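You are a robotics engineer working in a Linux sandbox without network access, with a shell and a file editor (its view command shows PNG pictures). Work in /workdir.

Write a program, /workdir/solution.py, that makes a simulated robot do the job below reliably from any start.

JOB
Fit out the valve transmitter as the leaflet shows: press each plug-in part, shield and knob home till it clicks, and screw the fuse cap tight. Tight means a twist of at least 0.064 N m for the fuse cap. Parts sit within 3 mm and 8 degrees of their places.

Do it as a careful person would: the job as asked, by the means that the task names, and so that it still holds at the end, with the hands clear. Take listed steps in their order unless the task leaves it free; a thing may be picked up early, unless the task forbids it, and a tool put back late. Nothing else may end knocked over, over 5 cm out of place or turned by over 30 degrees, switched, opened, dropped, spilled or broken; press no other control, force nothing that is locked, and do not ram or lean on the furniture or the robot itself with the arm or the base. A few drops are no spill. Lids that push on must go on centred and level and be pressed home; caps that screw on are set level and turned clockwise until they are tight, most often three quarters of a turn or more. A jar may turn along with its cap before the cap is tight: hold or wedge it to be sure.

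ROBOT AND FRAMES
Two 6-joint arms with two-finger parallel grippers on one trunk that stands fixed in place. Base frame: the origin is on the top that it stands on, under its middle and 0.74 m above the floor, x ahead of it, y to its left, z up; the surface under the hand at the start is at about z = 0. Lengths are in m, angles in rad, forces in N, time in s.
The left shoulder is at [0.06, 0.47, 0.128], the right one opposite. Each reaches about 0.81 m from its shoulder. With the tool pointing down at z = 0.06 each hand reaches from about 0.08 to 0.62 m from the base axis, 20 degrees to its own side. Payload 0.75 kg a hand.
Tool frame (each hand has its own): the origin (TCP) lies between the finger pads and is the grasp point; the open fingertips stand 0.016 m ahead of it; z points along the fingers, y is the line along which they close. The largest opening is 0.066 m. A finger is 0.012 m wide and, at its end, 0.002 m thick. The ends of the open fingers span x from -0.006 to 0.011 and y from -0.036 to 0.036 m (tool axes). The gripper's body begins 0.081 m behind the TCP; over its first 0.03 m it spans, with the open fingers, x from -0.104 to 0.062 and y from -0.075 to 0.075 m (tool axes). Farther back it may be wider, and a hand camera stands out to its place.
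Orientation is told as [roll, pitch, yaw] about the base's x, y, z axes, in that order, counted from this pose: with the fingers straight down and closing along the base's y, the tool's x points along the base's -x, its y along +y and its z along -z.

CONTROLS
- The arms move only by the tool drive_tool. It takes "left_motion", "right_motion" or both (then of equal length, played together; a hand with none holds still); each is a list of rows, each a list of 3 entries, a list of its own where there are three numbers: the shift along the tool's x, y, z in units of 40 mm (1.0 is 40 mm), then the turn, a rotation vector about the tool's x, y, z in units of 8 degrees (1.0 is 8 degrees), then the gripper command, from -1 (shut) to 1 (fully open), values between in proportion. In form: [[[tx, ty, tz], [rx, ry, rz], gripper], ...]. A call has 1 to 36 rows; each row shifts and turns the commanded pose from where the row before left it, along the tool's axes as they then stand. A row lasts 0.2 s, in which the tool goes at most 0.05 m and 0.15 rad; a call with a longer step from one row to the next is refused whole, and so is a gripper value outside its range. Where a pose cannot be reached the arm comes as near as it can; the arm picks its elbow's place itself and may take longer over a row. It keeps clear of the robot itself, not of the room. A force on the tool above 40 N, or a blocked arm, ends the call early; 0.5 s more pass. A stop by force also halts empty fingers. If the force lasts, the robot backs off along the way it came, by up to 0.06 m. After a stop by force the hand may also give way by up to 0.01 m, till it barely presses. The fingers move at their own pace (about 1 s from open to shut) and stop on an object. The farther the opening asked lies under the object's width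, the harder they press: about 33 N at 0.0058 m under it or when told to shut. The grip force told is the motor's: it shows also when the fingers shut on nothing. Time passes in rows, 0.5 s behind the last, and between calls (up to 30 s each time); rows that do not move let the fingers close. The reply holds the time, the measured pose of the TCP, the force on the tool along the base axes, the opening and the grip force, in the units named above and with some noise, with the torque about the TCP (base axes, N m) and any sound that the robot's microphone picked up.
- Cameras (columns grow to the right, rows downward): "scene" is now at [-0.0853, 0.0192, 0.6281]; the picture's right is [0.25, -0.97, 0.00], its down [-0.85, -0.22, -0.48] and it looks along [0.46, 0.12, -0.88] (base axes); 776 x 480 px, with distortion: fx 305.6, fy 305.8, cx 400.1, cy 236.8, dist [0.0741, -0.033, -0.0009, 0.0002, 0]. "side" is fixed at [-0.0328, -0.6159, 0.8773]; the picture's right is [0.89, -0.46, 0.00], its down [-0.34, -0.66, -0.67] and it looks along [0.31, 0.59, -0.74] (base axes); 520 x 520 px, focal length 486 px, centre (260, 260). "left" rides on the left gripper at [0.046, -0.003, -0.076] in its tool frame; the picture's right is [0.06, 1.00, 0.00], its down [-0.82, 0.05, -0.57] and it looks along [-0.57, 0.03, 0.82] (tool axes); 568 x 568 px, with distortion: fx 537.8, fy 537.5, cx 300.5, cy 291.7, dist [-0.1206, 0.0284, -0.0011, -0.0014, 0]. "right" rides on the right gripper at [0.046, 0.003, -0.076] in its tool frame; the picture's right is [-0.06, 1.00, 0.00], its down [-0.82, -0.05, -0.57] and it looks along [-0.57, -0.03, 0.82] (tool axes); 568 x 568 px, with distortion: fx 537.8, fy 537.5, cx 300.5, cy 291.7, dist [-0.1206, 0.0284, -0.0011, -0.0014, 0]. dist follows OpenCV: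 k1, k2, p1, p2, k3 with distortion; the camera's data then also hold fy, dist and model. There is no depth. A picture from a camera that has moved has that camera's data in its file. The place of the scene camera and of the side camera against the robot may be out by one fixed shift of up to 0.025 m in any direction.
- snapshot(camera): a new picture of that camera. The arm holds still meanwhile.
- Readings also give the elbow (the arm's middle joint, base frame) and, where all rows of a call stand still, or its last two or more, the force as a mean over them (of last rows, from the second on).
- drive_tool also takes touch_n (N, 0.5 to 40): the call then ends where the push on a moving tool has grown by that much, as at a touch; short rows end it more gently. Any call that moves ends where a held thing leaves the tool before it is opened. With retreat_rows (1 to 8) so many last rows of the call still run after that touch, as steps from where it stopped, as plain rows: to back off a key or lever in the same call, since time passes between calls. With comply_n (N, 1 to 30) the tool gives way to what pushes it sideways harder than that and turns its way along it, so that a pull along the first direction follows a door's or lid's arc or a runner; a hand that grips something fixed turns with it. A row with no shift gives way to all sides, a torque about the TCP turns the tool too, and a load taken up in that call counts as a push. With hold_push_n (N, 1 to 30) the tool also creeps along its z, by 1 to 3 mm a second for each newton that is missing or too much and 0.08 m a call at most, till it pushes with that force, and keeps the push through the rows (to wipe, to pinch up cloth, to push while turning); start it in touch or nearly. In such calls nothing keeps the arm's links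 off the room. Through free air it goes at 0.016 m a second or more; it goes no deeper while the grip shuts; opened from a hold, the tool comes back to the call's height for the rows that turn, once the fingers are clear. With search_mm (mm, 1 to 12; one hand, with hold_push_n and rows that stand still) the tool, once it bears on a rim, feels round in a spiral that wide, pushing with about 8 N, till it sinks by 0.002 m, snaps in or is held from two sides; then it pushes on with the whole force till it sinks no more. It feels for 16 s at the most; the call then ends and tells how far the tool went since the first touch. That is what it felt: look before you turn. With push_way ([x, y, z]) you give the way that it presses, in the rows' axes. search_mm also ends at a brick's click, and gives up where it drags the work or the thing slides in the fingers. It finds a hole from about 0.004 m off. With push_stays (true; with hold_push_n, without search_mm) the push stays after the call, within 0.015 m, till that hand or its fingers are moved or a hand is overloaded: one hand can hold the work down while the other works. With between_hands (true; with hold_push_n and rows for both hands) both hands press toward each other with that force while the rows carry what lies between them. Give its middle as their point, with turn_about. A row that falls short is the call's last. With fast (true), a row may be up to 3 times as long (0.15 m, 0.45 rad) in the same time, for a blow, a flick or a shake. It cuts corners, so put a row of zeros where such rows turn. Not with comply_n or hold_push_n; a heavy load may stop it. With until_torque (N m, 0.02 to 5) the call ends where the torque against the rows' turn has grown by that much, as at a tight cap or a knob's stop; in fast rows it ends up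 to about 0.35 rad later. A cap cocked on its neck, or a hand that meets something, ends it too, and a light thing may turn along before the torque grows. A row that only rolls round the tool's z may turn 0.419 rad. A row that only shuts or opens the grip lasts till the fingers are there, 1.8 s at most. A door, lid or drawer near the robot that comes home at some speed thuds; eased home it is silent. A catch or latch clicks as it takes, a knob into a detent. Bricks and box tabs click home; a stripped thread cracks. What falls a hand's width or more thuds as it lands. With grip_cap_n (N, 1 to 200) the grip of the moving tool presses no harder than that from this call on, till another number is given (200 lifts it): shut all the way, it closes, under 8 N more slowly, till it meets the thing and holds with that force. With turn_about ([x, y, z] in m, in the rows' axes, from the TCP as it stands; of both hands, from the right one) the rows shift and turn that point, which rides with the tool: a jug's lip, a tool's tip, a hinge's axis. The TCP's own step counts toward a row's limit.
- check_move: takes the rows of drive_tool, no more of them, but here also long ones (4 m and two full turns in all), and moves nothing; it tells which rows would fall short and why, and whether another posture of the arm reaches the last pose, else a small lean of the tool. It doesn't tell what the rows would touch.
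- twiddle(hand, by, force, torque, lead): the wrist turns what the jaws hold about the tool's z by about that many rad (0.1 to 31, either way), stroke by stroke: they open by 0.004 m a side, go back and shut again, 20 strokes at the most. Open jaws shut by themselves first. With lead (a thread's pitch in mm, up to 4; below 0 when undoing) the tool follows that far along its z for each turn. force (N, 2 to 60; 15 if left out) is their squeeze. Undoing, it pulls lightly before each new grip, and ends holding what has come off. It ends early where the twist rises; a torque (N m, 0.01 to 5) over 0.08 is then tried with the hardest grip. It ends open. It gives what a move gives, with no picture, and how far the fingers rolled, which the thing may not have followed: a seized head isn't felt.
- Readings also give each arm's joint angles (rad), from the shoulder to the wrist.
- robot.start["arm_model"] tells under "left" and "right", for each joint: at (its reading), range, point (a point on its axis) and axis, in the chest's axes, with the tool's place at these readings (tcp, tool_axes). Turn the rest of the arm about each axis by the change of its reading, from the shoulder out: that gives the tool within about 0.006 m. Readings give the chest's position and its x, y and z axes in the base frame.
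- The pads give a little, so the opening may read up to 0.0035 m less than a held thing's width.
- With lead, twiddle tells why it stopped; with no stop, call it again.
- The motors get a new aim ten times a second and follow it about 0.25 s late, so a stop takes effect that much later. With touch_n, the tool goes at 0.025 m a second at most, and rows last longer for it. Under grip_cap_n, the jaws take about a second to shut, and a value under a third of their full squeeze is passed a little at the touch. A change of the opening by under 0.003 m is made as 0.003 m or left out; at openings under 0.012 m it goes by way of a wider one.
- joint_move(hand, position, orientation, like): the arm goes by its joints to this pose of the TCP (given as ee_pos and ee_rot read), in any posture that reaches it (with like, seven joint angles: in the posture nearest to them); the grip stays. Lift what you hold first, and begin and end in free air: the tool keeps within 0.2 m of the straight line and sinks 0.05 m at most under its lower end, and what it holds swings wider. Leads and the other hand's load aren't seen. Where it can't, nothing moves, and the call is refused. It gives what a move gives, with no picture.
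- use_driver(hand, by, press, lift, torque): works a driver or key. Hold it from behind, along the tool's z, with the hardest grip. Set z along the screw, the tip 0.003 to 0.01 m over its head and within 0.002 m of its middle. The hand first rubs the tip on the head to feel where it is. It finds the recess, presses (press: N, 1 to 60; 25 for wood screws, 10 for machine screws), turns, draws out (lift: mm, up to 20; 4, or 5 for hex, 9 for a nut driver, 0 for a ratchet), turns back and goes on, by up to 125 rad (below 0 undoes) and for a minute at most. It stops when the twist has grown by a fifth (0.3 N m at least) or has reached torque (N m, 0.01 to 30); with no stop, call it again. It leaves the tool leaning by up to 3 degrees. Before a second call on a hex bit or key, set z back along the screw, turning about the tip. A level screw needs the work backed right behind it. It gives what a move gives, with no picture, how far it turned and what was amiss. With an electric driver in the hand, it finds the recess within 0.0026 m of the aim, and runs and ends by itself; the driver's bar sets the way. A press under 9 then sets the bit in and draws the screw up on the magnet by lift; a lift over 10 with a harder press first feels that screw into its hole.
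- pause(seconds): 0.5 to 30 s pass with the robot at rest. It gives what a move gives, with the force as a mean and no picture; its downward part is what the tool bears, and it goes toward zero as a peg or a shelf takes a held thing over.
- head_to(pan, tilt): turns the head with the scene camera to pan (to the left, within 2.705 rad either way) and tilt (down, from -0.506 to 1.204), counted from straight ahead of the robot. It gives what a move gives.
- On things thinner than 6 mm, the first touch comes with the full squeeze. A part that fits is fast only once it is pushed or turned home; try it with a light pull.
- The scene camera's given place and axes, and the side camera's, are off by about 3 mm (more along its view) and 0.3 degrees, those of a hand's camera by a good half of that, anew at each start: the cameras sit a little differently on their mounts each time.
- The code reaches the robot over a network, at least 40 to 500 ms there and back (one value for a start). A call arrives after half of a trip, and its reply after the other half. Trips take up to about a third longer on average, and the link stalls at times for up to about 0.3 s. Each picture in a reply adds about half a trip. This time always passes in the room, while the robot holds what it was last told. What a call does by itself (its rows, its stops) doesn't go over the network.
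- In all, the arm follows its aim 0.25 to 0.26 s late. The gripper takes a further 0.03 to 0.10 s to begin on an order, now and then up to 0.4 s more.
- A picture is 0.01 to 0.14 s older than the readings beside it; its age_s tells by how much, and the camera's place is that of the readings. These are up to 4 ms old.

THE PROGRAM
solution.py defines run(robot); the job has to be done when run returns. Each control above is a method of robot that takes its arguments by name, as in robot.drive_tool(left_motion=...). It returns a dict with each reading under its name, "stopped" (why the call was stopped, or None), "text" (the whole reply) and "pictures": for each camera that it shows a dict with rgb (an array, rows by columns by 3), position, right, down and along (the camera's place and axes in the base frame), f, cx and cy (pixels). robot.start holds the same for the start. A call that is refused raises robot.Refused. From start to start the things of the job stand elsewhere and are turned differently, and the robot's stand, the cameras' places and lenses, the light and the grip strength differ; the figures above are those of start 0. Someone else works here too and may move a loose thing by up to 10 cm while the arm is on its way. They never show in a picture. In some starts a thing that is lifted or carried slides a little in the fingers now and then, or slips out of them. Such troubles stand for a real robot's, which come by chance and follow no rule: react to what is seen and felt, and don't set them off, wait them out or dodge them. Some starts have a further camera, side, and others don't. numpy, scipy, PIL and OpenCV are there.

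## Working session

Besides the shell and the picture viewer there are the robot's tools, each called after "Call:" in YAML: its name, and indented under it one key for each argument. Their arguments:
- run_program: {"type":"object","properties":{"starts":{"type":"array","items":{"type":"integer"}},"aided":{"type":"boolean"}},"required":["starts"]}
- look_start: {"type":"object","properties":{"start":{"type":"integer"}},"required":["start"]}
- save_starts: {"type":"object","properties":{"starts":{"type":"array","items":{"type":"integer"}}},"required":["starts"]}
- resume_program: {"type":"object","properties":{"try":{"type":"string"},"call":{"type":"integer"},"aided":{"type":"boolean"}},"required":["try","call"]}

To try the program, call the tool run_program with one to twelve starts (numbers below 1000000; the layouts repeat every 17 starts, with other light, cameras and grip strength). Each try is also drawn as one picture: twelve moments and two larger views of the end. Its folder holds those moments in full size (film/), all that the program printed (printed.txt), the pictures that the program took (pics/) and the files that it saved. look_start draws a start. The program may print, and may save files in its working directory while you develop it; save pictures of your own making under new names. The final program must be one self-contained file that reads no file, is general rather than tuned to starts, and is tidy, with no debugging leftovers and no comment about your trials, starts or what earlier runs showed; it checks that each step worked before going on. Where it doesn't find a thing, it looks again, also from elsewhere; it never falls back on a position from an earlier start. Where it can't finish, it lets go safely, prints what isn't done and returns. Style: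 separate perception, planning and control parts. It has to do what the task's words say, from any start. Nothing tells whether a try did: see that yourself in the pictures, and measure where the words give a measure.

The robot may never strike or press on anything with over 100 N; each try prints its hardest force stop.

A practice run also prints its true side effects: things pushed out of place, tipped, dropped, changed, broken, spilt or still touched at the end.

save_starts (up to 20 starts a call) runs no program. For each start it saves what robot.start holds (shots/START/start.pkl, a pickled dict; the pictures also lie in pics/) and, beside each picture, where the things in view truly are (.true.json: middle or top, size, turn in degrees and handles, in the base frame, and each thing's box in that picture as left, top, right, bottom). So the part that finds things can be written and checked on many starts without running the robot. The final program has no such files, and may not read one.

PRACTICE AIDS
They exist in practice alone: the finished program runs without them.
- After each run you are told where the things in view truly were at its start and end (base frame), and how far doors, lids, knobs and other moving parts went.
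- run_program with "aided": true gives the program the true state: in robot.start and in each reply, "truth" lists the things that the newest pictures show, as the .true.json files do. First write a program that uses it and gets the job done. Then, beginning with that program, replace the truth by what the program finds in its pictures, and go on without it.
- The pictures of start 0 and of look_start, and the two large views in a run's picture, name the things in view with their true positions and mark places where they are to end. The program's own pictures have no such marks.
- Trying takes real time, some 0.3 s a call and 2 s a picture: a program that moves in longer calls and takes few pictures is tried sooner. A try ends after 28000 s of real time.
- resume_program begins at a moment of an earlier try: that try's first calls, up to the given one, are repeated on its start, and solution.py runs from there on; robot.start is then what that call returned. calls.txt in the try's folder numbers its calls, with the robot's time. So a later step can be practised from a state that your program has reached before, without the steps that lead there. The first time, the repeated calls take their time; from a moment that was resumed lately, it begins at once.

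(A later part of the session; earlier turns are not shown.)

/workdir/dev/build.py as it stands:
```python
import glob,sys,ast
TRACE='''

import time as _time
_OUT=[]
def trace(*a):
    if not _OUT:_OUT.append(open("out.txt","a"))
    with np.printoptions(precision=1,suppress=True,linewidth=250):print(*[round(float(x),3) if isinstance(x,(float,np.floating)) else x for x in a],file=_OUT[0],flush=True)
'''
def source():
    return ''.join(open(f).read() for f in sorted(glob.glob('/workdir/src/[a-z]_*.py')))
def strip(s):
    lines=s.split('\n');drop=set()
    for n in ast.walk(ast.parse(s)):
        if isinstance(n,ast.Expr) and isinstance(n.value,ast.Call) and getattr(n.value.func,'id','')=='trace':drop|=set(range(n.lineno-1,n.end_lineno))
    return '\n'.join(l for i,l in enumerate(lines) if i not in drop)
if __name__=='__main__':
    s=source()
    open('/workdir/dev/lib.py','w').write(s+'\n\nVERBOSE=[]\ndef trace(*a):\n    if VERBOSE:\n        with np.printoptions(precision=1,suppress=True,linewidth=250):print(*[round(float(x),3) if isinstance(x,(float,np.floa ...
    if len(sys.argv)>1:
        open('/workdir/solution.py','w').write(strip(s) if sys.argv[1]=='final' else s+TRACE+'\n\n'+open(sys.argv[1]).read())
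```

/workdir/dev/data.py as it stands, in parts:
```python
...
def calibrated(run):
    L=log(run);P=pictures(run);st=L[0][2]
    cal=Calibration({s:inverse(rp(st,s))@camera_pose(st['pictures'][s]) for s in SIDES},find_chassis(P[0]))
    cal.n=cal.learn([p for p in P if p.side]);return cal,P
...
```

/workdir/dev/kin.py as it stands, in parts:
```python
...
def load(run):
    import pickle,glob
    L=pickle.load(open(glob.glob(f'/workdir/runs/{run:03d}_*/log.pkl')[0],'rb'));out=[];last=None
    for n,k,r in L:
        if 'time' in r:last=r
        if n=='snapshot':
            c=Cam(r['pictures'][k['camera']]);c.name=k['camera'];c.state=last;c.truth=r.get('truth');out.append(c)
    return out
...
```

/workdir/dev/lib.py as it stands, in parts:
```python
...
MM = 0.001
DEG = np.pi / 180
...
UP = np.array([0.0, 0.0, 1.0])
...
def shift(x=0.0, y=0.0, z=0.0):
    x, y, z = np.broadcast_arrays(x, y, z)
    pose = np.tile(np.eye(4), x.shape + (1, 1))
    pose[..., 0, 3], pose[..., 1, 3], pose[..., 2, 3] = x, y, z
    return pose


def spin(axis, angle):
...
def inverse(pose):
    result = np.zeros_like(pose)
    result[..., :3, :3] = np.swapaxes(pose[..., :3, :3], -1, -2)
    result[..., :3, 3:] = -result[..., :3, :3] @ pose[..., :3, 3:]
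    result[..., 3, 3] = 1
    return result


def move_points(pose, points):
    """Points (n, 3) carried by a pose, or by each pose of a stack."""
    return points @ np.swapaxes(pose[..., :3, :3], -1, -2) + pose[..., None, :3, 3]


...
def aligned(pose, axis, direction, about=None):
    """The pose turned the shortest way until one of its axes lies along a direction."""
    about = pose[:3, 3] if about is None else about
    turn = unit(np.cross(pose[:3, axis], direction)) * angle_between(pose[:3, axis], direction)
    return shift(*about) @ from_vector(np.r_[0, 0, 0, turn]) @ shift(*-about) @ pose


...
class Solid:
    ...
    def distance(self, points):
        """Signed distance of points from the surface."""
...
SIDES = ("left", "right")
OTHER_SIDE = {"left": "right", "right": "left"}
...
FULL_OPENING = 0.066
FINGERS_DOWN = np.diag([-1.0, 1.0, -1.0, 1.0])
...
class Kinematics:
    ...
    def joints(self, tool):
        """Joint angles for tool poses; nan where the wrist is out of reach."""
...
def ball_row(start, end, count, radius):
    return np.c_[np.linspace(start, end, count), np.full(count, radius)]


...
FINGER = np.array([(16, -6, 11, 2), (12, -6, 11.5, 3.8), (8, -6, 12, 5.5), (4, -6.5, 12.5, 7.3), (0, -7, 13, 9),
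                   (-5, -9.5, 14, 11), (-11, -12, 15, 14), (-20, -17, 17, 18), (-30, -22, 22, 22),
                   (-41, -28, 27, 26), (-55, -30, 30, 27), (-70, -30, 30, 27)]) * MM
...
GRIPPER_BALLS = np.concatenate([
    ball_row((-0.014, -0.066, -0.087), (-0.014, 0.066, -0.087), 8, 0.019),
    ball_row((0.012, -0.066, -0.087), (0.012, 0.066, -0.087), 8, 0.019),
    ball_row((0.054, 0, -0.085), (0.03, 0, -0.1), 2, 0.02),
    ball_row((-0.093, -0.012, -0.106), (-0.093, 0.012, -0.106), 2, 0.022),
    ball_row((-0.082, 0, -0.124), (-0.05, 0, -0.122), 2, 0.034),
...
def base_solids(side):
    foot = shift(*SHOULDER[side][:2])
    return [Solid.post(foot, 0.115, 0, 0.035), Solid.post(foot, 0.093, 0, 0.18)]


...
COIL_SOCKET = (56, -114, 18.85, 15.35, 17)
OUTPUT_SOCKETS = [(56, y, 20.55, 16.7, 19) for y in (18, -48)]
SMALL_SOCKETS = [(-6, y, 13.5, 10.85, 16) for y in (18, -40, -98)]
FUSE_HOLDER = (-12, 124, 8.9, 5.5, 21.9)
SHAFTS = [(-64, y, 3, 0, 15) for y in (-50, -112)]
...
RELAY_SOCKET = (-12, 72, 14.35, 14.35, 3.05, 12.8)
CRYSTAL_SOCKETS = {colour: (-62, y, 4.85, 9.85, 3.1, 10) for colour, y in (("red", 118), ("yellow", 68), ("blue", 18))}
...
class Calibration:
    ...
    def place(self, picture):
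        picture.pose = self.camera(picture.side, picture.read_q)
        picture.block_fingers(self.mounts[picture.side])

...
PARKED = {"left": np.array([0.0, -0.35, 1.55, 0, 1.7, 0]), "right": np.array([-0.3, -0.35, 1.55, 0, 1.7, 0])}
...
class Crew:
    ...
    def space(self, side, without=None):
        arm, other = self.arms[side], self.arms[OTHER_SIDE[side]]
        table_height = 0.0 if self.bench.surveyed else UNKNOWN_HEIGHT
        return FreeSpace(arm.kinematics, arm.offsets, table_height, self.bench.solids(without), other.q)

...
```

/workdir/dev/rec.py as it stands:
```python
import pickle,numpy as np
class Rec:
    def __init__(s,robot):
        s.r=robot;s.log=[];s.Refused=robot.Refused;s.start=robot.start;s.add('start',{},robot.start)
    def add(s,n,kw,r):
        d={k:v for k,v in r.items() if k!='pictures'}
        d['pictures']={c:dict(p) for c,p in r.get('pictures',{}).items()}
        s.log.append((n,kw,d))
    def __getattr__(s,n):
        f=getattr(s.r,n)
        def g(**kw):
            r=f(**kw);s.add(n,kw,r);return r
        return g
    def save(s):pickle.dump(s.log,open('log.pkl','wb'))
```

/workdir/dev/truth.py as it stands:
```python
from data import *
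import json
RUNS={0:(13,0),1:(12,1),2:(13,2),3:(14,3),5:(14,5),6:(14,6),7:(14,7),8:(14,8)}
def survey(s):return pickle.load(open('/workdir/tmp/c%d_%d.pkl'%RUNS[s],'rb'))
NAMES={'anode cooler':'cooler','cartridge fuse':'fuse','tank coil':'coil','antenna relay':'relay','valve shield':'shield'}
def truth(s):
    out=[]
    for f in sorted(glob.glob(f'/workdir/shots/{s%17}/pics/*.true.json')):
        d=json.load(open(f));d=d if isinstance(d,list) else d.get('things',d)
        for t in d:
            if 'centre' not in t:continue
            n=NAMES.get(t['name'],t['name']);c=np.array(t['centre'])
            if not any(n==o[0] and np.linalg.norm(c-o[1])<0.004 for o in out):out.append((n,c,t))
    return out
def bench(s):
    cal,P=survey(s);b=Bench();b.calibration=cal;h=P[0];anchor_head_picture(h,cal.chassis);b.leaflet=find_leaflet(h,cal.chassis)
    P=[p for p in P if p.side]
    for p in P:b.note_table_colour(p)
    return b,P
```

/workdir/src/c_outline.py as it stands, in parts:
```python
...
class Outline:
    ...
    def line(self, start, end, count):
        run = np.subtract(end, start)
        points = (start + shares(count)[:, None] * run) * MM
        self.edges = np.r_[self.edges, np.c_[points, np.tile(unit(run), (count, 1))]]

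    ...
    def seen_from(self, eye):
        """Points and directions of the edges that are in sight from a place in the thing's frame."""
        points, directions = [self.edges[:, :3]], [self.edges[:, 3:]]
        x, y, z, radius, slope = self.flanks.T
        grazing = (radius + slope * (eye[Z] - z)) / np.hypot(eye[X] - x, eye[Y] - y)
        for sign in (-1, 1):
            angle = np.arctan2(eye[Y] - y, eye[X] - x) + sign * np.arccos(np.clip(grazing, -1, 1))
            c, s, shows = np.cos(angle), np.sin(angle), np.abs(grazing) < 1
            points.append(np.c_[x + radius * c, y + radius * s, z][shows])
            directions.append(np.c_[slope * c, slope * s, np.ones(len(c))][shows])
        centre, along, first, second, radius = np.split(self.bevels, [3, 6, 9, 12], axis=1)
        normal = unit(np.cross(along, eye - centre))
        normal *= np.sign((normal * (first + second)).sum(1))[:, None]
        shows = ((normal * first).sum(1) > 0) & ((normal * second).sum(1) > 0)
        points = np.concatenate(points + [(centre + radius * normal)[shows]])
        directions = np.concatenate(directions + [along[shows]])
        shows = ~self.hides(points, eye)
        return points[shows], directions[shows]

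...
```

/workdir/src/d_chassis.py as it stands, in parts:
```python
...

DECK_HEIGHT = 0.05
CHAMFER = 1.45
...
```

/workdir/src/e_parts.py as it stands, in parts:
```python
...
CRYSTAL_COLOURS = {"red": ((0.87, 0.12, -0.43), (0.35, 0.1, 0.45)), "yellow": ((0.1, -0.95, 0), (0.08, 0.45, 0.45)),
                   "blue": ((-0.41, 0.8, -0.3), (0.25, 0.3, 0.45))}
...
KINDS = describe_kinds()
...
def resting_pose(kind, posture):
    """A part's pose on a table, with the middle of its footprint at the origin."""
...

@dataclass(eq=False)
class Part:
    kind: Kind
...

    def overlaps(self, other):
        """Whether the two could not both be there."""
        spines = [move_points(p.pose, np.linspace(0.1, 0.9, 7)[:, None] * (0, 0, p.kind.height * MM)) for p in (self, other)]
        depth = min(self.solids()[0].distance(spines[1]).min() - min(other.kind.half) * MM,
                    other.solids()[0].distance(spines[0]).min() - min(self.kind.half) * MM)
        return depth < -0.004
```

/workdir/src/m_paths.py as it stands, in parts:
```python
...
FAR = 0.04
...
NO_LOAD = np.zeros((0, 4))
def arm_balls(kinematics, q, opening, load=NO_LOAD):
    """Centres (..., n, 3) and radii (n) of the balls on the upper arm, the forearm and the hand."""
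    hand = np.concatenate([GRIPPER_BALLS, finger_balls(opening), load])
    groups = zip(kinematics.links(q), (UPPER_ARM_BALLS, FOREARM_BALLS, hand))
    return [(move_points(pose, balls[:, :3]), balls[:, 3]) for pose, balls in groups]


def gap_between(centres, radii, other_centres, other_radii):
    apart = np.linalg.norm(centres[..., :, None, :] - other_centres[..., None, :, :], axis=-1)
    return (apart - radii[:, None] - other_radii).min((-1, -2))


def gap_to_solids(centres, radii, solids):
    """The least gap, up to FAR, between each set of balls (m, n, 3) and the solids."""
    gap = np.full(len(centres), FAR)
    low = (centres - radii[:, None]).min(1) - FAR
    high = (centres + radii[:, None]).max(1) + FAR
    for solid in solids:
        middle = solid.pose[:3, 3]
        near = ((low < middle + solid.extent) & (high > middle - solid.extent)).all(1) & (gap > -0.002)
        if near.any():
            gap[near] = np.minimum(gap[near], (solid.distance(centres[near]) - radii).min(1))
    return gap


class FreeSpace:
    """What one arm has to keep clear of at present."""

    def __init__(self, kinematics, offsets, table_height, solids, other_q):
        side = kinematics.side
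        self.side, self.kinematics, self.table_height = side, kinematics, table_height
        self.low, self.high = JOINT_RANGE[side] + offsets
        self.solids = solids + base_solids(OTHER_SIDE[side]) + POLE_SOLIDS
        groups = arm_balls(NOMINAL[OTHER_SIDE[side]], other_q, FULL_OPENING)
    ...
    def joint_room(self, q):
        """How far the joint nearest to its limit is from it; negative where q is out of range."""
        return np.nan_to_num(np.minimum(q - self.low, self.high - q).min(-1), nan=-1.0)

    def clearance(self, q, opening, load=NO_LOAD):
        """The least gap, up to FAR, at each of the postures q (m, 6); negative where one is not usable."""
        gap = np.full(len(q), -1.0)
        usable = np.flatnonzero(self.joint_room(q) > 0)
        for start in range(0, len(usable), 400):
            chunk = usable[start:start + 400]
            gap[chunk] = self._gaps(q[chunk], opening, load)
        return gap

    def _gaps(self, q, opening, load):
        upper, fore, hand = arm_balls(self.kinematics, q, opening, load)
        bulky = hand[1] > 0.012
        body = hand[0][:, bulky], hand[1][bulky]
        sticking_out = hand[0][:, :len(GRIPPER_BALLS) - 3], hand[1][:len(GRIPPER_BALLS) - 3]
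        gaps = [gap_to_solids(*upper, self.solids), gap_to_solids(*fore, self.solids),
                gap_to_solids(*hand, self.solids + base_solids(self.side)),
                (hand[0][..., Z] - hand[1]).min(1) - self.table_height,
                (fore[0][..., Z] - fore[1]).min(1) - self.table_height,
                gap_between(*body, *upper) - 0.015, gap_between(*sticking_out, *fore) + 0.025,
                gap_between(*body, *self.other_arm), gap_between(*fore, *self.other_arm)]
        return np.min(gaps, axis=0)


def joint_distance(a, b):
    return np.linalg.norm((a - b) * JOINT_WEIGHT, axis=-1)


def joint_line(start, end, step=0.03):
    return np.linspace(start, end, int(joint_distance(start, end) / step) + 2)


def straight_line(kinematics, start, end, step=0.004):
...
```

View /workdir/tmp/a.png

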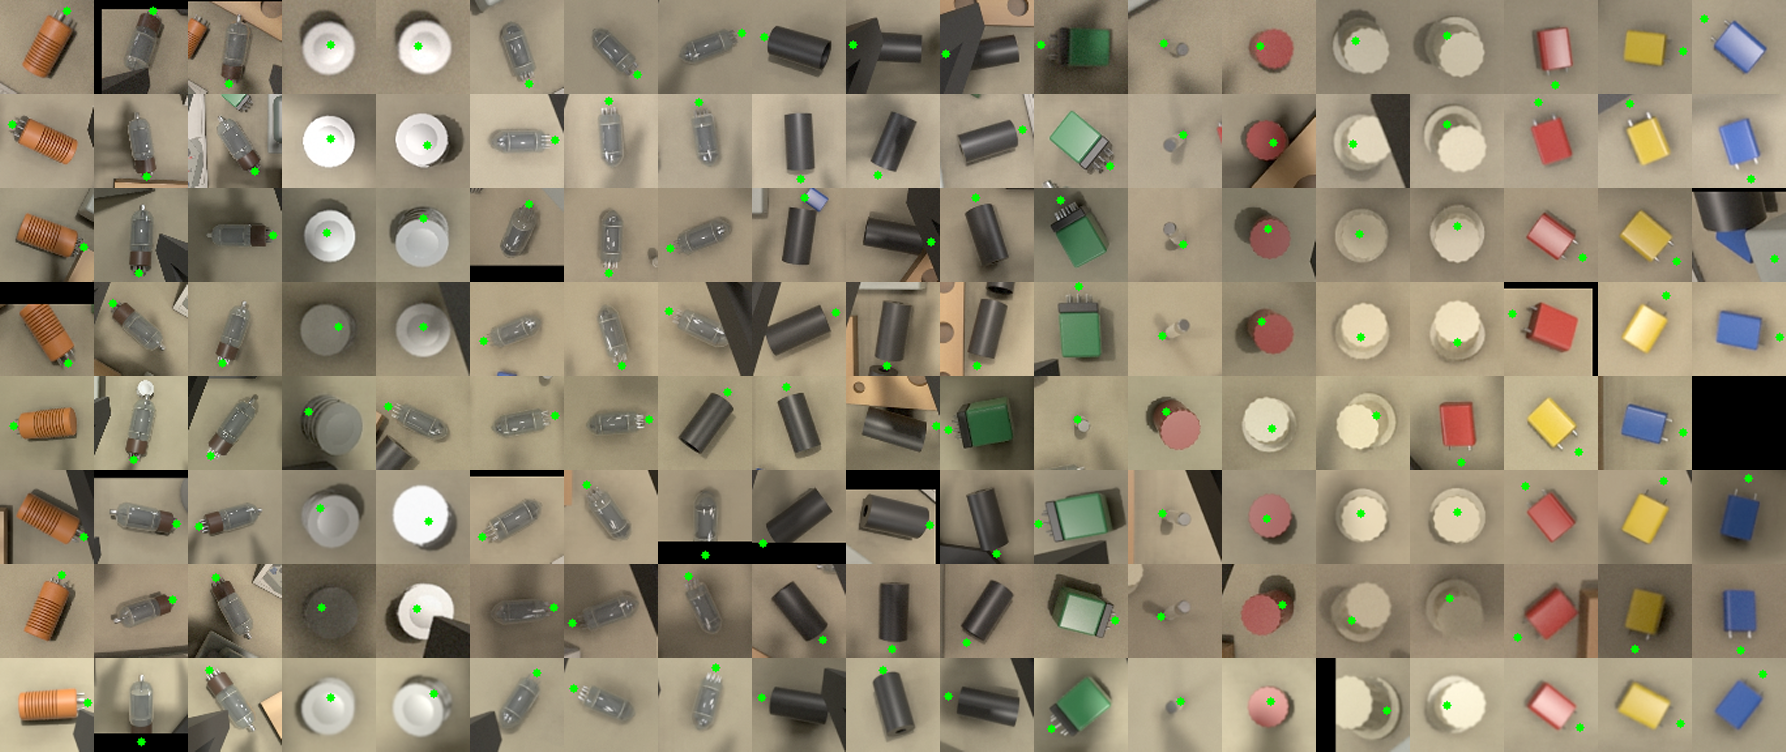

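```bash
cd /workdir && export OMP_NUM_THREADS=1 OPENBLAS_NUM_THREADS=1
python - <<'E'
s=open('src/c_outline.py').read()
s=s.replace("/ np.hypot(eye[X] - x, eye[Y] - y)\n","/ (np.hypot(eye[X] - x, eye[Y] - y) + 1e-9)\n")
open('src/c_outline.py','w').write(s)
s=open('src/e_parts.py').read()
s=s.replace('''@dataclass(eq=False)
class Part:''','''def part_balls(kind, pose):
    """Balls that cover a part."""
    radius = (kind.half[X] if kind.is_round else np.hypot(*kind.half) * 0.9) * MM
    ends = np.array([(0, 0, -kind.pins * MM + 0.6 * radius), (0, 0, kind.height * MM - 0.6 * radius)])
    return ball_row(*move_points(pose, ends), int(kind.height * MM / radius) + 2, radius)


@dataclass(eq=False)
class Part:''')
s+='''

# Where the fingers may hold each kind: from height, to height, and the widths there along y and along x.
HOLDS = {"coil": (3, 58, (31, 31)), "output valve": (28, 73, (36, 36)), "cooler": (2, 18, (25.8, 25.8)),
         "small valve": (3, 37, (21, 21)), "shield": (2, 59, (31, 31)), "relay": (2, 36, (28, 28)),
         "fuse": (2, 37, (10, 10)), "fuse cap": (3, 31, (25.5, 25.5)), "knob": (5, 21, (23.5, 23.5))}
HOLDS |= {name + " crystal": (1, 23, (19, 9)) for name in CRYSTAL_COLOURS}


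@dataclass
class Seat:
    """Where a part is to end: its foot, in mm on the chassis, and how far it has to be lowered from first touch."""
    kind: str
    x: float
    y: float
    z: float
    depth: float

    def pose(self, chassis):
        return chassis @ shift(self.x * MM, self.y * MM, self.z * MM)


def leaflet_steps():
    """The seats in the order in which the leaflet fills them."""
    def inside(kind, socket):
        return Seat(kind, *socket[:2], 0, socket[-1])

    seats = [inside("coil", COIL_SOCKET)] + [inside("output valve", socket) for socket in OUTPUT_SOCKETS]
    seats += [Seat("cooler", *socket[:2], 85.2, 10) for socket in OUTPUT_SOCKETS]
    seats += [inside("small valve", socket) for socket in SMALL_SOCKETS]
    seats += [Seat("shield", *socket[:2], 0, 47.7) for socket in SMALL_SOCKETS]
    seats += [inside("relay", RELAY_SOCKET), inside("fuse", FUSE_HOLDER), Seat("fuse cap", *FUSE_HOLDER[:2], 12, 26)]
    seats += [inside(colour + " crystal", socket) for colour, socket in CRYSTAL_SOCKETS.items()]
    return seats + [inside("knob", shaft) for shaft in SHAFTS]
'''
open('src/e_parts.py','w').write(s)
E
cat > src/o_grasps.py <<'E'


# ======================================================================
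# Planning: how to hold a part
# ======================================================================

FINGER_CORNERS = np.array([(x, 0, z) for z, least, most, _ in FINGER for x in (least, most)])
LEAST_GAP = 0.0008
RISE = 0.035


def pad_points(step=0.001, border=0.0015):
    """Points on the part of a finger's face that can be relied on to hold."""
    heights = np.arange(FINGER[0, 0] - border, -0.012, -step)
    least, most = (np.interp(-heights, -FINGER[:, 0], FINGER[:, column]) for column in (1, 2))
    return np.array([(x, 0, z) for z, a, b in zip(heights, least, most) for x in np.arange(a + border, b - border, step)])


PAD = pad_points()


@dataclass
class Grasps:
    """Ways to hold a kind of part: tool poses in its frame, the width held and how badly each one holds."""
    poses: np.ndarray
    widths: np.ndarray
    costs: np.ndarray

    def __getitem__(self, index):
        return Grasps(self.poses[index], self.widths[index], self.costs[index])

    def __len__(self):
        return len(self.costs)


def hold_costs(kind, across, poses):
    """How badly the pads hold in each of the tool poses; across is the part's half size along the pads."""
    bottom, top, _ = HOLDS[kind.name]
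    pads = move_points(poses, PAD) / MM
    touch = (np.abs(pads[..., X]) < (1.0 if kind.is_round else across - 1)) & (pads[..., Z] > bottom) & (pads[..., Z] < top)
    count = touch.sum(1) + 1e-9
    centre = (pads * touch[..., None]).sum(1) / count[:, None]
    lever = (np.linalg.norm(pads - centre[:, None], axis=2) * touch).sum(1) / count
    costs = 6 / np.clip(lever, 0.1, 4.5) + 0.25 * np.abs(centre[:, X]) + 0.01 * np.abs(centre[:, Z] - 0.6 * kind.height)
    return np.where(lever > 1.2, costs, np.inf)


def grasps_of(kind, lowest, lying):
    """For each tilt of the tool against the part's axis, a few good holds with the fingers above a height."""
    rows = []
    for way, width in enumerate(HOLDS[kind.name][2][:1 if kind.half[X] == kind.half[Y] else 2]):
        across = kind.half[way]
        x, z = np.meshgrid(np.arange(-18, 18.1, 1), np.arange(lowest, kind.height + 12, 1.5))
        for tilt in np.arange(-100, 101, 5) * DEG:
            poses = shift(x.ravel() * MM, 0, z.ravel() * MM) @ spin(Y, tilt) @ FINGERS_DOWN
            corners = move_points(poses, FINGER_CORNERS) / MM
            usable = corners[..., Z].min(1) > lowest
            if lying:
                usable &= (-np.sign(tilt + 1e-9) * corners[..., X]).max(1) < across - 1.3
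            poses, reach = poses[usable], corners[usable, :, Z].min(1)
            costs = hold_costs(kind, across, poses) + 0.3 * (tilt / (60 * DEG)) ** 2
            for least_height in np.arange(lowest, kind.height, max(4, kind.height / 9)):
                band = np.where((reach >= least_height) & (reach < least_height + max(4, kind.height / 9)), costs, np.inf)
                if len(band) and band.min() < 7:
                    rows.append((spin(Z, way * np.pi / 2) @ poses[band.argmin()], width * MM, band.min()))
    return Grasps(*(np.array(column) for column in zip(*rows)))


def like_turns(kind):
    """The turns about its axis that leave a part looking the same."""
    count = 24 if kind.is_round else 4 if kind.half[X] == kind.half[Y] else 2
    return spin(Z, np.arange(count) * 2 * np.pi / count)


@dataclass
class Access:
    """For each grasp, the best way for one arm to be at a part in some place."""
    costs: np.ndarray
    poses: np.ndarray       # the part's pose, turned about its axis to suit
    openings: np.ndarray


def access(space, kind, pose, grasps, rise=RISE, near=None):
    """Which grasps an arm can take up on a part at a pose, coming straight down from a rise above."""
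    turned = pose @ like_turns(kind)
    tools = turned @ grasps.poses[:, None]
    q = space.kinematics.joints(tools)
    room = np.minimum(space.joint_room(q), space.joint_room(space.kinematics.joints(shift(z=rise) @ tools)))
    slant = np.abs(tools[..., Z, Y])
    costs = 0.1 / np.maximum(room, 1e-3) + 4 * slant ** 2 + 0.15 * q[..., 3] ** 2 + 0.03 * q[..., 5] ** 2
    costs += 0.1 / np.maximum(np.nan_to_num(2.95 - q[..., 2]), 1e-3)
    costs[~(room > 0.025) | (slant > 0.55) | (tools[..., Z, Z] > 0.05)] = np.inf
    openings = np.zeros(costs.shape)
    gaps = np.full(costs.shape, np.inf)
    for width in np.unique(grasps.widths):
        left = np.isfinite(costs) & (grasps.widths == width)[:, None]
        for spare, penalty in ((0.016, 0), (0.007, 1)):
            index = np.nonzero(left)
            gap, tip_gap = space.gaps(q[index], min(width + spare, FULL_OPENING))
            cost = np.where((gap > LEAST_GAP) & (tip_gap > LEAST_GAP), penalty + 0.008 / np.maximum(gap, 1e-4), np.inf)
            better = cost < gaps[index]
            gaps[index] = np.minimum(gaps[index], cost)
            openings[index] = np.where(better, min(width + spare, FULL_OPENING), openings[index])
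            left[index] = (cost > 2) & (gap > -0.006) & (tip_gap > -0.003)
    costs = costs + gaps
    best = costs.argmin(1)
    rows = np.arange(len(grasps))
    return Access(costs[rows, best], turned[best], openings[rows, best])
E
python - <<'E'
s=open('/workdir/src/m_paths.py').read()
a=s.index('    def clearance');b=s.index('def joint_distance')
s=s[:a]+'''    def clearance(self, q, opening, load=NO_LOAD):
        """The least gap, up to FAR, at each of the postures q (m, 6); negative where one is not usable."""
        return self.gaps(q, opening, load).min(0)

    def gaps(self, q, opening, load=NO_LOAD):
        """As clearance, with the gap between the table and the fingertips or their load told apart."""
        gaps = np.full((2, len(q)), -1.0)
        usable = np.flatnonzero(self.joint_room(q) > 0)
        for start in range(0, len(usable), 400):
            chunk = usable[start:start + 400]
            gaps[:, chunk] = self._gaps(q[chunk], opening, load)
        return gaps

    def _gaps(self, q, opening, load):
        upper, fore, hand = arm_balls(self.kinematics, q, opening, load)
        heights = hand[0][..., Z] - hand[1] - self.table_height
        own = len(GRIPPER_BALLS)
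        gap = np.minimum(heights[:, :own].min(1), (fore[0][..., Z] - fore[1]).min(1) - self.table_height)
        for balls, solids in ((hand, self.solids + base_solids(self.side)), (fore, self.solids), (upper, self.solids)):
            gap = gap_to_solids(*balls, solids, gap)
        clear = gap > -0.002
        bulky = hand[1] > 0.012
        upper, fore = (upper[0][clear], upper[1]), (fore[0][clear], fore[1])
        body = hand[0][clear][:, bulky], hand[1][bulky]
        sticking_out = hand[0][clear, :own - 3], hand[1][:own - 3]
        gap[clear] = np.min([gap[clear], gap_between(*body, *upper) - 0.015, gap_between(*sticking_out, *fore) + 0.025,
                             gap_between(*body, *self.other_arm), gap_between(*fore, *self.other_arm)], axis=0)
        return gap, heights[:, own:].min(1)


'''+s[b:]
a=s.index('def gap_between');b=s.index('class FreeSpace')
s=s[:a]+'''def gap_between(centres, radii, other_centres, other_radii):
    squares = (centres ** 2).sum(-1)[..., :, None] + (other_centres ** 2).sum(-1)[..., None, :]
    apart = np.sqrt(np.maximum(squares - 2 * centres @ np.swapaxes(other_centres, -1, -2), 0))
    return (apart - radii[:, None] - other_radii).min((-1, -2), initial=FAR + 0.02)


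def gap_to_solids(centres, radii, solids, gap):
    """Narrows the gaps found so far, up to FAR, by those between each set of balls (m, n, 3) and the solids."""
    gap = np.minimum(gap, FAR)
    low, high = (centres - radii[:, None]).min(1), (centres + radii[:, None]).max(1)
    for solid in solids:
        middle = solid.pose[:3, 3]
        apart = np.maximum(low - middle - solid.extent, middle - solid.extent - high).max(1)
        near = (apart < gap) & (gap > -0.006)
        if near.any():
            gap[near] = np.minimum(gap[near], (solid.distance(centres[near]) - radii).min(1))
    return gap


'''+s[b:]
open('/workdir/src/m_paths.py','w').write(s)
E
python dev/build.py; cd dev; cat > t17.py <<'E'
from truth import *
import time,sys
np.set_printoptions(precision=2,suppress=True,linewidth=200)
GR={}
for s in map(int,sys.argv[1:]):
    b,P=bench(s);b.parts=pickle.load(open(f'/workdir/tmp/d{s}.pkl','rb'))[0];b.surveyed=True;cal=b.calibration;loose=list(b.parts);t=time.time();line=[]
    for seat in leaflet_steps():
        k=KINDS[seat.kind];L=[p for p in loose if p.kind.name==seat.kind]
        if not L:continue
        part=L[0];loose.remove(part)
        low=seat.depth+2 if k.name in('coil','output valve','small valve','relay','fuse') or 'crystal' in k.name else 3
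        if k.name not in GR:GR[k.name]=grasps_of(k,low,k.lies)
        G=GR[k.name];best=(np.inf,);n=[]
        for side in SIDES:
            sp=FreeSpace(cal.kinematics[side],cal.offsets[side],0,b.solids(part),PARKED[OTHER_SIDE[side]])
            A=access(sp,k,part.pose,G);B=access(sp,k,seat.pose(b.chassis),G,seat.depth*MM+0.015);c=A.costs+B.costs+G.costs;n+=[np.isfinite(A.costs).sum(),np.isfinite(B.costs).sum()]
            if c.min()<best[0]:i=c.argmin();best=(c[i],side,round(np.degrees(np.arctan2(G.poses[i,2,0],-G.poses[i,2,2]))),G.costs[i],A.costs[i],B.costs[i])
        line.append('%s:%s'%(k.name[:7],'NONE%s'%np.array(n) if len(best)==1 else '%s%+d/%.0f'%(best[1][0],best[2],best[0])))
        part.pose=seat.pose(b.chassis)
    print(s,'%.0fs'%(time.time()-t),*line,flush=True)
print({k:len(v) for k,v in GR.items()})
E
python t17.py 0 1 2 3 > ../tmp/o1 & python t17.py 5 6 7 8; wait; cat ../tmp/o1
```

```text
5 11s coil:l-65/4 output :l-75/9 output :NONE[  2  95   0 133] cooler:NONE[ 0 79  0 54] small v:r-70/11 small v:r+65/8 small v:r-65/5 shield:r+40/6 shield:r+55/7 shield:r-85/11 relay:NONE[ 0 58  0  4] fuse:r-30/6 fuse ca:l+5/3 red cry:NONE[ 0 50  3 17] yellow :NONE[ 0 47  0 28] blue cr:NONE[ 0 31  0 30] knob:r-10/5 knob:r+30/5
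6 7s coil:l+50/8 output :l-70/7 output :NONE[  0  95   0 135] cooler:l+25/6 cooler:l-10/5 small v:r-65/9 small v:r-50/6 small v:r-55/4 shield:r-70/13 shield:NONE[  3 107   0 176] shield:r-80/6 relay:NONE[15 58  0  1] fuse:r+30/6 fuse ca:l+5/3 red cry:NONE[ 0 50  6 15] yellow :NONE[ 0 47  0 28] blue cr:NONE[ 0 31  5 30] knob:r-15/4 knob:r+15/4
7 7s coil:l-60/4 output :r+55/4 output :NONE[  0 102   0 144] cooler:l-20/6 cooler:l-25/6 small v:r+50/6 small v:r+65/6 small v:r-80/6 shield:r+65/17 shield:r-70/8 shield:r-90/8 relay:l+40/6 fuse:r-30/5 fuse ca:l+5/3 red cry:NONE[ 0 54  0 25] yellow :NONE[ 0 51  0 29] blue cr:NONE[ 0 36  4 33] knob:r+30/4 knob:r+15/4
8 7s coil:l-80/14 output :l-50/4 output :l-65/11 cooler:l-20/5 cooler:l-30/6 small v:r+50/6 small v:r-55/5 small v:r-75/6 shield:r+40/6 shield:r-50/6 shield:r+65/4 relay:l+40/6 fuse:r-30/5 fuse ca:l-15/3 red cry:NONE[ 0 52  1 25] yellow :NONE[ 0 49  2 29] blue cr:NONE[ 0 34  7 33] knob:r-15/4 knob:r-15/4
{'coil': 168, 'output valve': 177, 'cooler': 79, 'small valve': 71, 'shield': 278, 'relay': 139, 'fuse': 62, 'fuse cap': 197, 'red crystal': 66, 'yellow crystal': 66, 'blue crystal': 66, 'knob': 100}
0 12s coil:NONE[  9 105   0 155] output :l-55/4 output :l+55/5 cooler:l+25/6 cooler:l+25/6 small v:NONE[ 0 61  1 57] small v:NONE[ 0 56  1 58] small v:r+60/5 shield:r+50/5 shield:r-75/9 shield:r-85/8 relay:l+45/6 fuse:l-20/5 fuse ca:l+5/3 red cry:NONE[ 0 54  1 15] yellow :NONE[ 0 51  0 26] blue cr:NONE[ 0 36  2 33] knob:r+0/4 knob:r+15/4
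1 7s coil:l-55/4 output :l-65/5 output :NONE[  1 103   0 144] cooler:l-20/6 cooler:l+30/6 small v:NONE[ 0 61  7 56] small v:r+60/5 small v:r-55/5 shield:r-70/8 shield:NONE[  1 127   2 197] shield:NONE[  0  45   0 245] relay:NONE[ 0 86  0 45] fuse:r+25/5 fuse ca:l+5/4 red cry:NONE[ 0 52  7 25] yellow :NONE[ 0 49  3 29] blue cr:NONE[ 0 35  0 33] knob:r+5/4 knob:r+15/4
2 7s coil:l-80/22 output :NONE[  4 139   0 143] output :l+60/8 cooler:l-35/6 cooler:l-30/6 small v:NONE[ 0 61  0 53] small v:NONE[ 0 47  1 61] small v:r+60/5 shield:r+40/5 shield:r-65/6 shield:r-80/6 relay:l+45/8 fuse:l-20/5 fuse ca:l+5/3 red cry:NONE[ 0 52  6 25] yellow :NONE[ 0 49  6 31] blue cr:NONE[ 0 35  0 35] knob:r-25/4 knob:r+0/4
3 7s coil:l-55/4 output :NONE[  6 137   0 143] output :NONE[  0  98   0 143] cooler:l-20/5 cooler:l-30/6 small v:r+50/7 small v:NONE[ 0 44  1 61] small v:r+60/6 shield:r+40/5 shield:NONE[  0 119   0 209] shield:r+70/6 relay:NONE[ 0 79  0 54] fuse:r-30/5 fuse ca:l+5/3 red cry:NONE[ 0 52  0 25] yellow :NONE[ 0 49  1 31] blue cr:NONE[ 0 34  7 34] knob:r-25/5 knob:r-15/4
{'coil': 168, 'output valve': 177, 'cooler': 79, 'small valve': 71, 'shield': 278, 'relay': 139, 'fuse': 62, 'fuse cap': 197, 'red crystal': 66, 'yellow crystal': 66, 'blue crystal': 66, 'knob': 100}
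```

```bash
cd /workdir && export OMP_NUM_THREADS=1 OPENBLAS_NUM_THREADS=1; sed -i 's/^DECK_HEIGHT = 0.05$/DECK_HEIGHT = 0.051/' src/d_chassis.py
python - <<'E'
s=open('src/e_parts.py').read()
s=s.replace('''    def overlaps(self''','''    def levelled(self):
        """The pose as it would be if the part rested flat on the table."""
        rest = resting_pose(self.kind, self.posture)
        footprint = aligned(self.pose @ inverse(rest), Z, UP, self.middle)
        return shift(z=-footprint[Z, 3]) @ footprint @ rest

    def overlaps(self''')
open('src/e_parts.py','w').write(s)
E
python dev/build.py; cd dev; cat > t14.py <<'E'
from truth import *
import sys
for s in map(int,sys.argv[1:]):pickle.dump(calibrated(RUNS[s]),open('/workdir/tmp/c%d_%d.pkl'%RUNS[s],'wb'))
E
sed -i 's/A=access(sp,k,part.pose,G)/A=access(sp,k,part.levelled(),G)/' t17.py
(python t14.py 0 1 2 3; python t15.py 0 1 2 3 | grep shift | cut -c1-50; python t17.py 0 1 2 3) > ../tmp/o1 & (python t14.py 5 6 7 8; python t15.py 5 6 7 8 | grep shift| cut -c1-50;python t17.py 5 6 7 8); wait; cat ../tmp/o1
```

```text
5 18 t 17 shift [-1.78 -0.37 -0.14] res [0.8 0.1 0
6 19 t 17 shift [ 2.81  1.33 -0.14] res [1.9 3.  4
7 19 t 18 shift [-2.78  1.04 -0.48] res [1.5 0.5 1
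8 19 t 20 shift [-0.52 -1.16 -0.24] res [1.1 3.9 1
5 14s coil:l-65/4 output :l-75/10 output :NONE[  7  95   0 133] cooler:NONE[ 0 79  0 54] small v:r-70/11 small v:r+65/7 small v:r-65/5 shield:r+40/6 shield:r+50/7 shield:r-75/9 relay:NONE[ 0 58  0  4] fuse:r-30/6 fuse ca:l+5/3 red cry:NONE[ 0 50  3 17] yellow :NONE[ 0 47  0 28] blue cr:NONE[ 0 31  0 30] knob:r-15/5 knob:r+30/5
6 11s coil:l+50/7 output :l-70/7 output :NONE[  0  95   0 135] cooler:l+25/6 cooler:l-10/5 small v:r-65/9 small v:r-50/6 small v:r-60/4 shield:r-50/10 shield:NONE[  4 107   0 176] shield:r-80/6 relay:NONE[14 58  0  1] fuse:r+30/6 fuse ca:l+5/3 red cry:NONE[ 0 50  6 15] yellow :NONE[ 0 47  4 28] blue cr:NONE[ 0 31  5 30] knob:r-15/4 knob:r+15/4
7 10s coil:l-60/4 output :r+55/4 output :NONE[  0 102   0 144] cooler:l-20/5 cooler:l-25/6 small v:r+50/6 small v:r+65/6 small v:r-80/6 shield:r+65/14 shield:r-65/6 shield:r-90/9 relay:l+40/6 fuse:r-30/5 fuse ca:l+5/3 red cry:NONE[ 0 54  0 25] yellow :NONE[ 0 51  0 29] blue cr:NONE[ 0 36  4 33] knob:r+30/4 knob:r+15/4
8 7s coil:l-80/14 output :l-50/4 output :l+55/9 cooler:l-20/5 cooler:l-30/6 small v:r+40/5 small v:r-55/5 small v:r-75/6 shield:r+40/6 shield:r-50/6 shield:r+65/4 relay:l+40/6 fuse:r-30/5 fuse ca:l-15/3 red cry:NONE[ 0 52  1 25] yellow :NONE[ 0 49  2 29] blue cr:NONE[ 0 34  7 33] knob:r-15/4 knob:r-15/4
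{'coil': 168, 'output valve': 177, 'cooler': 79, 'small valve': 71, 'shield': 278, 'relay': 139, 'fuse': 62, 'fuse cap': 197, 'red crystal': 66, 'yellow crystal': 66, 'blue crystal': 66, 'knob': 100}
0 19 t 16 shift [-2.16 -1.47 -0.25] res [1.9 1.3 4
1 19 t 14 shift [-5.45  1.12  0.03] res [0.6 1.  0
2 19 t 17 shift [-1.06 -2.13  0.18] res [1.7 0.5 1
3 19 t 17 shift [-3.48 -2.75 -0.32] res [1.5 1.2 2
0 16s coil:NONE[ 12 105   0 155] output :l-55/4 output :l+55/5 cooler:l+25/6 cooler:l+25/6 small v:NONE[ 0 62  1 57] small v:NONE[ 0 56  1 58] small v:r+60/5 shield:r+50/5 shield:r-75/9 shield:r+65/6 relay:l+45/6 fuse:l-20/5 fuse ca:l+5/3 red cry:NONE[ 0 54  1 15] yellow :NONE[ 0 51  0 26] blue cr:NONE[ 0 36  3 33] knob:r+0/4 knob:r+15/4
1 9s coil:l-55/4 output :l-50/4 output :NONE[  1 103   0 144] cooler:l-20/6 cooler:l+30/6 small v:NONE[ 0 62 11 56] small v:r+60/5 small v:r-50/5 shield:r-50/7 shield:r-75/15 shield:NONE[  0  45   0 247] relay:NONE[ 0 86  0 45] fuse:r+25/5 fuse ca:l+5/4 red cry:NONE[ 0 52  7 25] yellow :NONE[ 0 49  3 29] blue cr:NONE[ 0 35  0 33] knob:r+5/4 knob:r+15/4
2 9s coil:l-80/15 output :l-80/11 output :l+60/8 cooler:l-35/6 cooler:l-30/6 small v:NONE[ 0 62  0 53] small v:NONE[ 0 47  1 62] small v:r+60/5 shield:r+40/5 shield:r-65/6 shield:r-80/6 relay:l+45/9 fuse:l-20/5 fuse ca:l+5/3 red cry:NONE[ 0 52  6 25] yellow :NONE[ 0 49  6 31] blue cr:NONE[ 0 35  0 35] knob:r-25/4 knob:r+0/4
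3 8s coil:l-55/4 output :l-70/10 output :r+75/9 cooler:l-20/5 cooler:l-30/6 small v:r+50/7 small v:NONE[ 0 44  5 62] small v:r+60/6 shield:r+40/5 shield:NONE[  0 119   2 209] shield:r+65/6 relay:NONE[ 0 79  0 54] fuse:r-30/5 fuse ca:l+5/3 red cry:NONE[ 0 52  0 25] yellow :NONE[ 0 49  1 31] blue cr:NONE[ 0 34  7 34] knob:r-25/5 knob:r-15/4
{'coil': 168, 'output valve': 177, 'cooler': 79, 'small valve': 71, 'shield': 278, 'relay': 139, 'fuse': 62, 'fuse cap': 197, 'red crystal': 66, 'yellow crystal': 66, 'blue crystal': 66, 'knob': 100}
```

```bash
cd /workdir/dev && export OMP_NUM_THREADS=1 OPENBLAS_NUM_THREADS=1; cat > t18.py <<'E'
from truth import *
import time,sys
np.set_printoptions(precision=2,suppress=True,linewidth=200)
GR={}
for s in RUNS:
    b,P=bench(s);b.parts=pickle.load(open(f'/workdir/tmp/d{s}.pkl','rb'))[0];b.surveyed=True;cal=b.calibration
    for part in b.parts:
        k=part.kind
        if k.name not in GR:GR[k.name]=grasps_of(k,-4 if k.lies else 3,k.lies)
        G=GR[k.name];n=[];why=[]
        for side in SIDES:
            sp=FreeSpace(cal.kinematics[side],cal.offsets[side],0,b.solids(part),PARKED[OTHER_SIDE[side]])
            A=access(sp,k,part.levelled(),G);n.append(np.isfinite(A.costs).sum())
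            tools=(part.levelled()@like_turns(k)@G.poses[:,None]).reshape(-1,4,4);tools=tools[(abs(tools[:,2,1])<.55)&(tools[:,2,2]<0)]
            q=sp.kinematics.joints(tools);ok=sp.joint_room(q)>0.025;g=sp.gaps(q[ok],G.widths[0]+0.007)
            why.append((side[0],int(np.isfinite(q[:,0]+q[:,1]).sum()),int(ok.sum()),int((g[1]>8e-4).sum()),round(float(g[0][g[1]>8e-4].max(initial=-1)*1e3),1)))
        if max(n)<12:print(s,k.name,part.middle[:2],'yaw',round(np.degrees(np.arctan2(part.pose[1,2],part.pose[0,2]))),np.array(n),len(G),*why)
E
python t18.py
```

```text
1 output valve [0.49 0.13] yaw -56 [0 0] 253 ('l', 273, 223, 59, 0.8) ('r', 0, 0, 0, -1000.0)
1 shield [ 0.15 -0.09] yaw 117 [3 5] 318 ('l', 1565, 101, 5, 10.7) ('r', 1590, 118, 5, 10.7)
1 relay [0.49 0.06] yaw -40 [4 0] 328 ('l', 11, 5, 5, 7.9) ('r', 0, 0, 0, -1000.0)
1 blue crystal [ 0.16 -0.31] yaw 178 [0 3] 317 ('l', 0, 0, 0, -1000.0) ('r', 131, 17, 17, 3.0)
2 small valve [0.16 0.  ] yaw -178 [0 1] 210 ('l', 1050, 4, 0, -1000.0) ('r', 1050, 7, 1, 34.1)
2 blue crystal [ 0.5  -0.15] yaw -34 [0 0] 317 ('l', 0, 0, 0, -1000.0) ('r', 69, 62, 62, -5.3)
3 output valve [0.14 0.07] yaw -110 [3 4] 253 ('l', 1207, 112, 3, 7.8) ('r', 1263, 125, 4, 8.5)
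3 relay [0.18 0.36] yaw 61 [0 0] 328 ('l', 337, 292, 283, -5.9) ('r', 0, 0, 0, -1000.0)
3 red crystal [ 0.5  -0.02] yaw -72 [0 0] 317 ('l', 0, 0, 0, -1000.0) ('r', 101, 97, 97, -3.2)
5 cooler [0.02 0.35] yaw -21 [0 0] 79 ('l', 1896, 179, 179, -7.1) ('r', 0, 0, 0, -1000.0)
5 shield [ 0.27 -0.34] yaw -6 [0 5] 318 ('l', 0, 0, 0, -1000.0) ('r', 1590, 1440, 396, 3.8)
5 relay [0.43 0.08] yaw -169 [0 0] 328 ('l', 319, 319, 319, -0.2) ('r', 219, 213, 213, -8.1)
5 yellow crystal [ 0.15 -0.21] yaw 133 [0 2] 317 ('l', 78, 0, 0, -1000.0) ('r', 131, 2, 2, 36.4)
6 output valve [0.09 0.24] yaw -166 [0 0] 253 ('l', 1265, 0, 0, -1000.0) ('r', 39, 0, 0, -1000.0)
7 output valve [0.48 0.12] yaw -121 [8 0] 253 ('l', 720, 582, 211, 2.1) ('r', 681, 359, 88, -6.1)
7 red crystal [ 0.38 -0.36] yaw -140 [0 0] 317 ('l', 0, 0, 0, -1000.0) ('r', 131, 116, 116, -1.3)
7 yellow crystal [ 0.14 -0.19] yaw 165 [0 0] 317 ('l', 0, 0, 0, -1000.0) ('r', 131, 0, 0, -1000.0)
```

```bash
cd /workdir; for r in 009 010 011; do echo == $r; wc -l runs/${r}_*/out.txt runs/${r}_*/printed.txt 2>/dev/null| head -2; done; grep -h -i "itself\|waist" runs/009*/*.txt runs/010*/*.txt runs/011*/*.txt | cut -c1-400 | head -8; tail -32 runs/010*/solution.py | cut -c1-220
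```

```text
== 009
   9 runs/009_start1/out.txt
  24 runs/009_start1/printed.txt
== 010
  53 runs/010_start1/out.txt
   0 runs/010_start1/printed.txt
== 011
 1 runs/011_start1/printed.txt
 1 total
import sys;sys.path.insert(0,'/workdir/dev')
from rec import Rec
def run(robot):
    robot=Rec(robot)
    try:main(robot)
    finally:robot.save()
def main(robot):
    np.set_printoptions(precision=1,suppress=True,linewidth=200)
    arms={s:Arm(robot,s) for s in SIDES};out=open('out.txt','w');D=[]
    solids=[Solid.box(shift(),(0.49,0.9),(-0.3,0.33),(0,0.31)),Solid.box(shift(),(0.18,0.47),(-0.4,0.4),(0,0.115)),Solid.box(shift(),(-1,1),(0.59,0.7),(0,1)),Solid.box(shift(),(0.69,1),(-1,1),(0,1))]
    rng=np.random.default_rng(1)
    def go(s,goal):
        a=arms[s];sp=FreeSpace(s,0.06,solids,arms[OTHER_SIDE[s]].q)
        c=PathFinder(sp,a.q,goal,0.066,NO_LOAD).find()
        if c is None:print('no path',file=out);return False
        path=np.concatenate([joint_line(p,q) for p,q in zip(c,c[1:])]);t0=a.reply['time']
        a.aim0=a.aim;st=a.follow(path);e=a.q-goal;t1=a.reply['time'];tx=a.reply['text']
        a.note(robot.pause(seconds=1.5));D.append((s,path,e,a.q-goal,a.reply))
        print(s,len(c),round(t1-t0,1),st,'err',e*1e3,'later',(a.q-goal)*1e3,'dir',np.sign(path[-1]-path[-3]),'goal',goal,tx[:tx.find('time')][:200],file=out);return True
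    def sync(s):
        a=arms[s];q=a.rest_aim(a.q);T=tool_pose(s,q);a.note(robot.joint_move(hand=s,position=T[:3,3].tolist(),orientation=Rotation.from_matrix((T@FINGERS_DOWN)[:3,:3]).as_euler('xyz').tolist(),like=np.insert(q*JOINT_SIGN
    go('left',np.array([-0.2,-0.1,1.5,0,1.6,0]))
    for s in('right','left'):
        n=0
        while n<14:
            q=rng.uniform(JOINT_LOW,JOINT_HIGH);T=tool_pose(s,q)
            if T[2,2]>-0.4 or T[2,3]>0.3 or T[0,3]<0.1 or abs(T[1,3])>0.55:continue
            if FreeSpace(s,0.06,solids,arms[OTHER_SIDE[s]].q).clearance(q[None],0.066)[0]<0.02:continue
            sync(s);go(s,q);n+=1
        go(s,np.array([0.0,-0.1,1.5,0,1.6,0]))
    print(arms['left'].reply['text'],file=out)
    import pickle;pickle.dump(D,open('D.pkl','wb'));robot.save()
```

```bash
cd /workdir; ls runs/011*/; grep -n "def main" -A40 runs/011*/solution.py | cut -c1-260 | head -30; cut -c1-600 runs/011*/printed.txt | head -5; head -c 1500 runs/011*/out.txt; head -c 1200 runs/009*/printed.txt
```

```text
D.pkl
calls.txt
film
film.png
pics
printed.txt
solution.py
135.62684512138367
Traceback (most recent call last):
  File "solution.py", line 483, in run
    go(s,q);n+=1
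    ~~^^^^^
  File "solution.py", line 473, in go
    st=a.follow(path);e=a.q-goal;t1=a.reply['time'];tx=a.reply['text']
  File "solution.py", line 458, in follow
    return self.send(aims + [aims[-1], self.rest_aim(postures[-1])], **options)
           ~~~~~~~~~^^^^^^^^^^^^^^^^^^^^^^^^^^^^^^^^^^^^^^^^^^^^^^^^^^^^^^^^^^^
  File "solution.py", line 431, in send
    self.note(self.robot.drive_tool(**{self.side + "_motion": rows}, **options))
              ~~~~~~~~~~~~~~~~~~~~~^^^^^^^^^^^^^^^^^^^^^^^^^^^^^^^^^^^^^^^^^^^^
  File "/workdir/dev/rec.py", line 12, in g
    r=f(**kw);s.add(n,kw,r);return r
Refused: row 1 steps farther than a row can; nothing movedhead: cannot open 'runs/011*/out.txt' for reading: No such file or directory
```

```bash
cd /workdir; cat dev/x3.py | cut -c1-250 | head -24; export OMP_NUM_THREADS=1; python - <<'E'
import pickle,numpy as np
D=pickle.load(open('runs/011_start1/D.pkl','rb'));print(type(D),len(D));print(str(D[0])[:600])
E
```

```text
import sys;sys.path.insert(0,'/workdir/dev')
from rec import Rec
def run(robot):
    robot=Rec(robot)
    try:main(robot)
    finally:robot.save()
def main(robot):
    arms={s:Arm(robot,s) for s in SIDES};out=open('out.txt','w')
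    mount={s:inverse(arms[s].read_pose)@camera_pose(robot.start['pictures'][s]) for s in SIDES}
    solids=[Solid.box(shift(),(0.47,0.9),(-0.3,0.33),(0,0.31)),Solid.box(shift(),(0.18,0.47),(-0.4,0.4),(0,0.115)),Solid.box(shift(),(-1,1),(0.59,0.7),(0,1)),Solid.box(shift(),(0.69,1),(-1,1),(0,1))]
    def space(s):return FreeSpace(s,np.zeros(6),0.06,solids,arms[OTHER_SIDE[s]].q)
    def go(s,goal):
        a=arms[s];c=PathFinder(space(s),a.q,goal,0.066,NO_LOAD).find()
        if c is None:print('no path',file=out);return False
        st=a.follow(np.concatenate([joint_line(p,q) for p,q in zip(c,c[1:])]))
        if st or 'out of reach' in a.reply['text'] or np.abs(a.q-goal).max()>0.03:
            print(s,st,a.reply['text'][:200],goal,a.q-goal,file=out)
        q=a.rest_aim(a.q);T=tool_pose(s,q)
        try:a.note(robot.joint_move(hand=s,position=T[:3,3].tolist(),orientation=Rotation.from_matrix((T@FINGERS_DOWN)[:3,:3]).as_euler('xyz').tolist(),like=np.insert(q*JOINT_SIGN[s],2,0).tolist()));a.aim=T
        except robot.Refused as e:print('refused',e,file=out)
        return True
    PARK={'left':np.array([0.1,-0.3,1.5,0,1.7,0]),'right':np.array([-0.3,-0.3,1.5,0,1.7,0])}
    for s in SIDES:go(s,PARK[s])
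    robot.head_to(pan=0.04,tilt=0.98);p=Picture(robot.snapshot(camera='scene')['pictures']['scene'])
<class 'list'> 700
('right', array([[ 2.22512026e-02, -1.11897512e-01,  1.52162745e+00,
        -3.84920597e-03,  1.59260877e+00,  4.56368589e-02],
       [ 3.54238338e-02, -1.27339222e-01,  1.55013185e+00,
        -2.12221569e-03,  1.58127132e+00,  8.74203783e-02],
       [ 4.85964650e-02, -1.42780932e-01,  1.57863624e+00,
        -3.95225407e-04,  1.56993386e+00,  1.29203898e-01],
       [ 6.17690961e-02, -1.58222642e-01,  1.60714064e+00,
         1.33176487e-03,  1.55859640e+00,  1.70987417e-01],
       [ 7.49417273e-02, -1.73664352e-01,  1.63564504e+00,
         3.05875516e-03,  1.54725894e+00,  2.12770937e-
```

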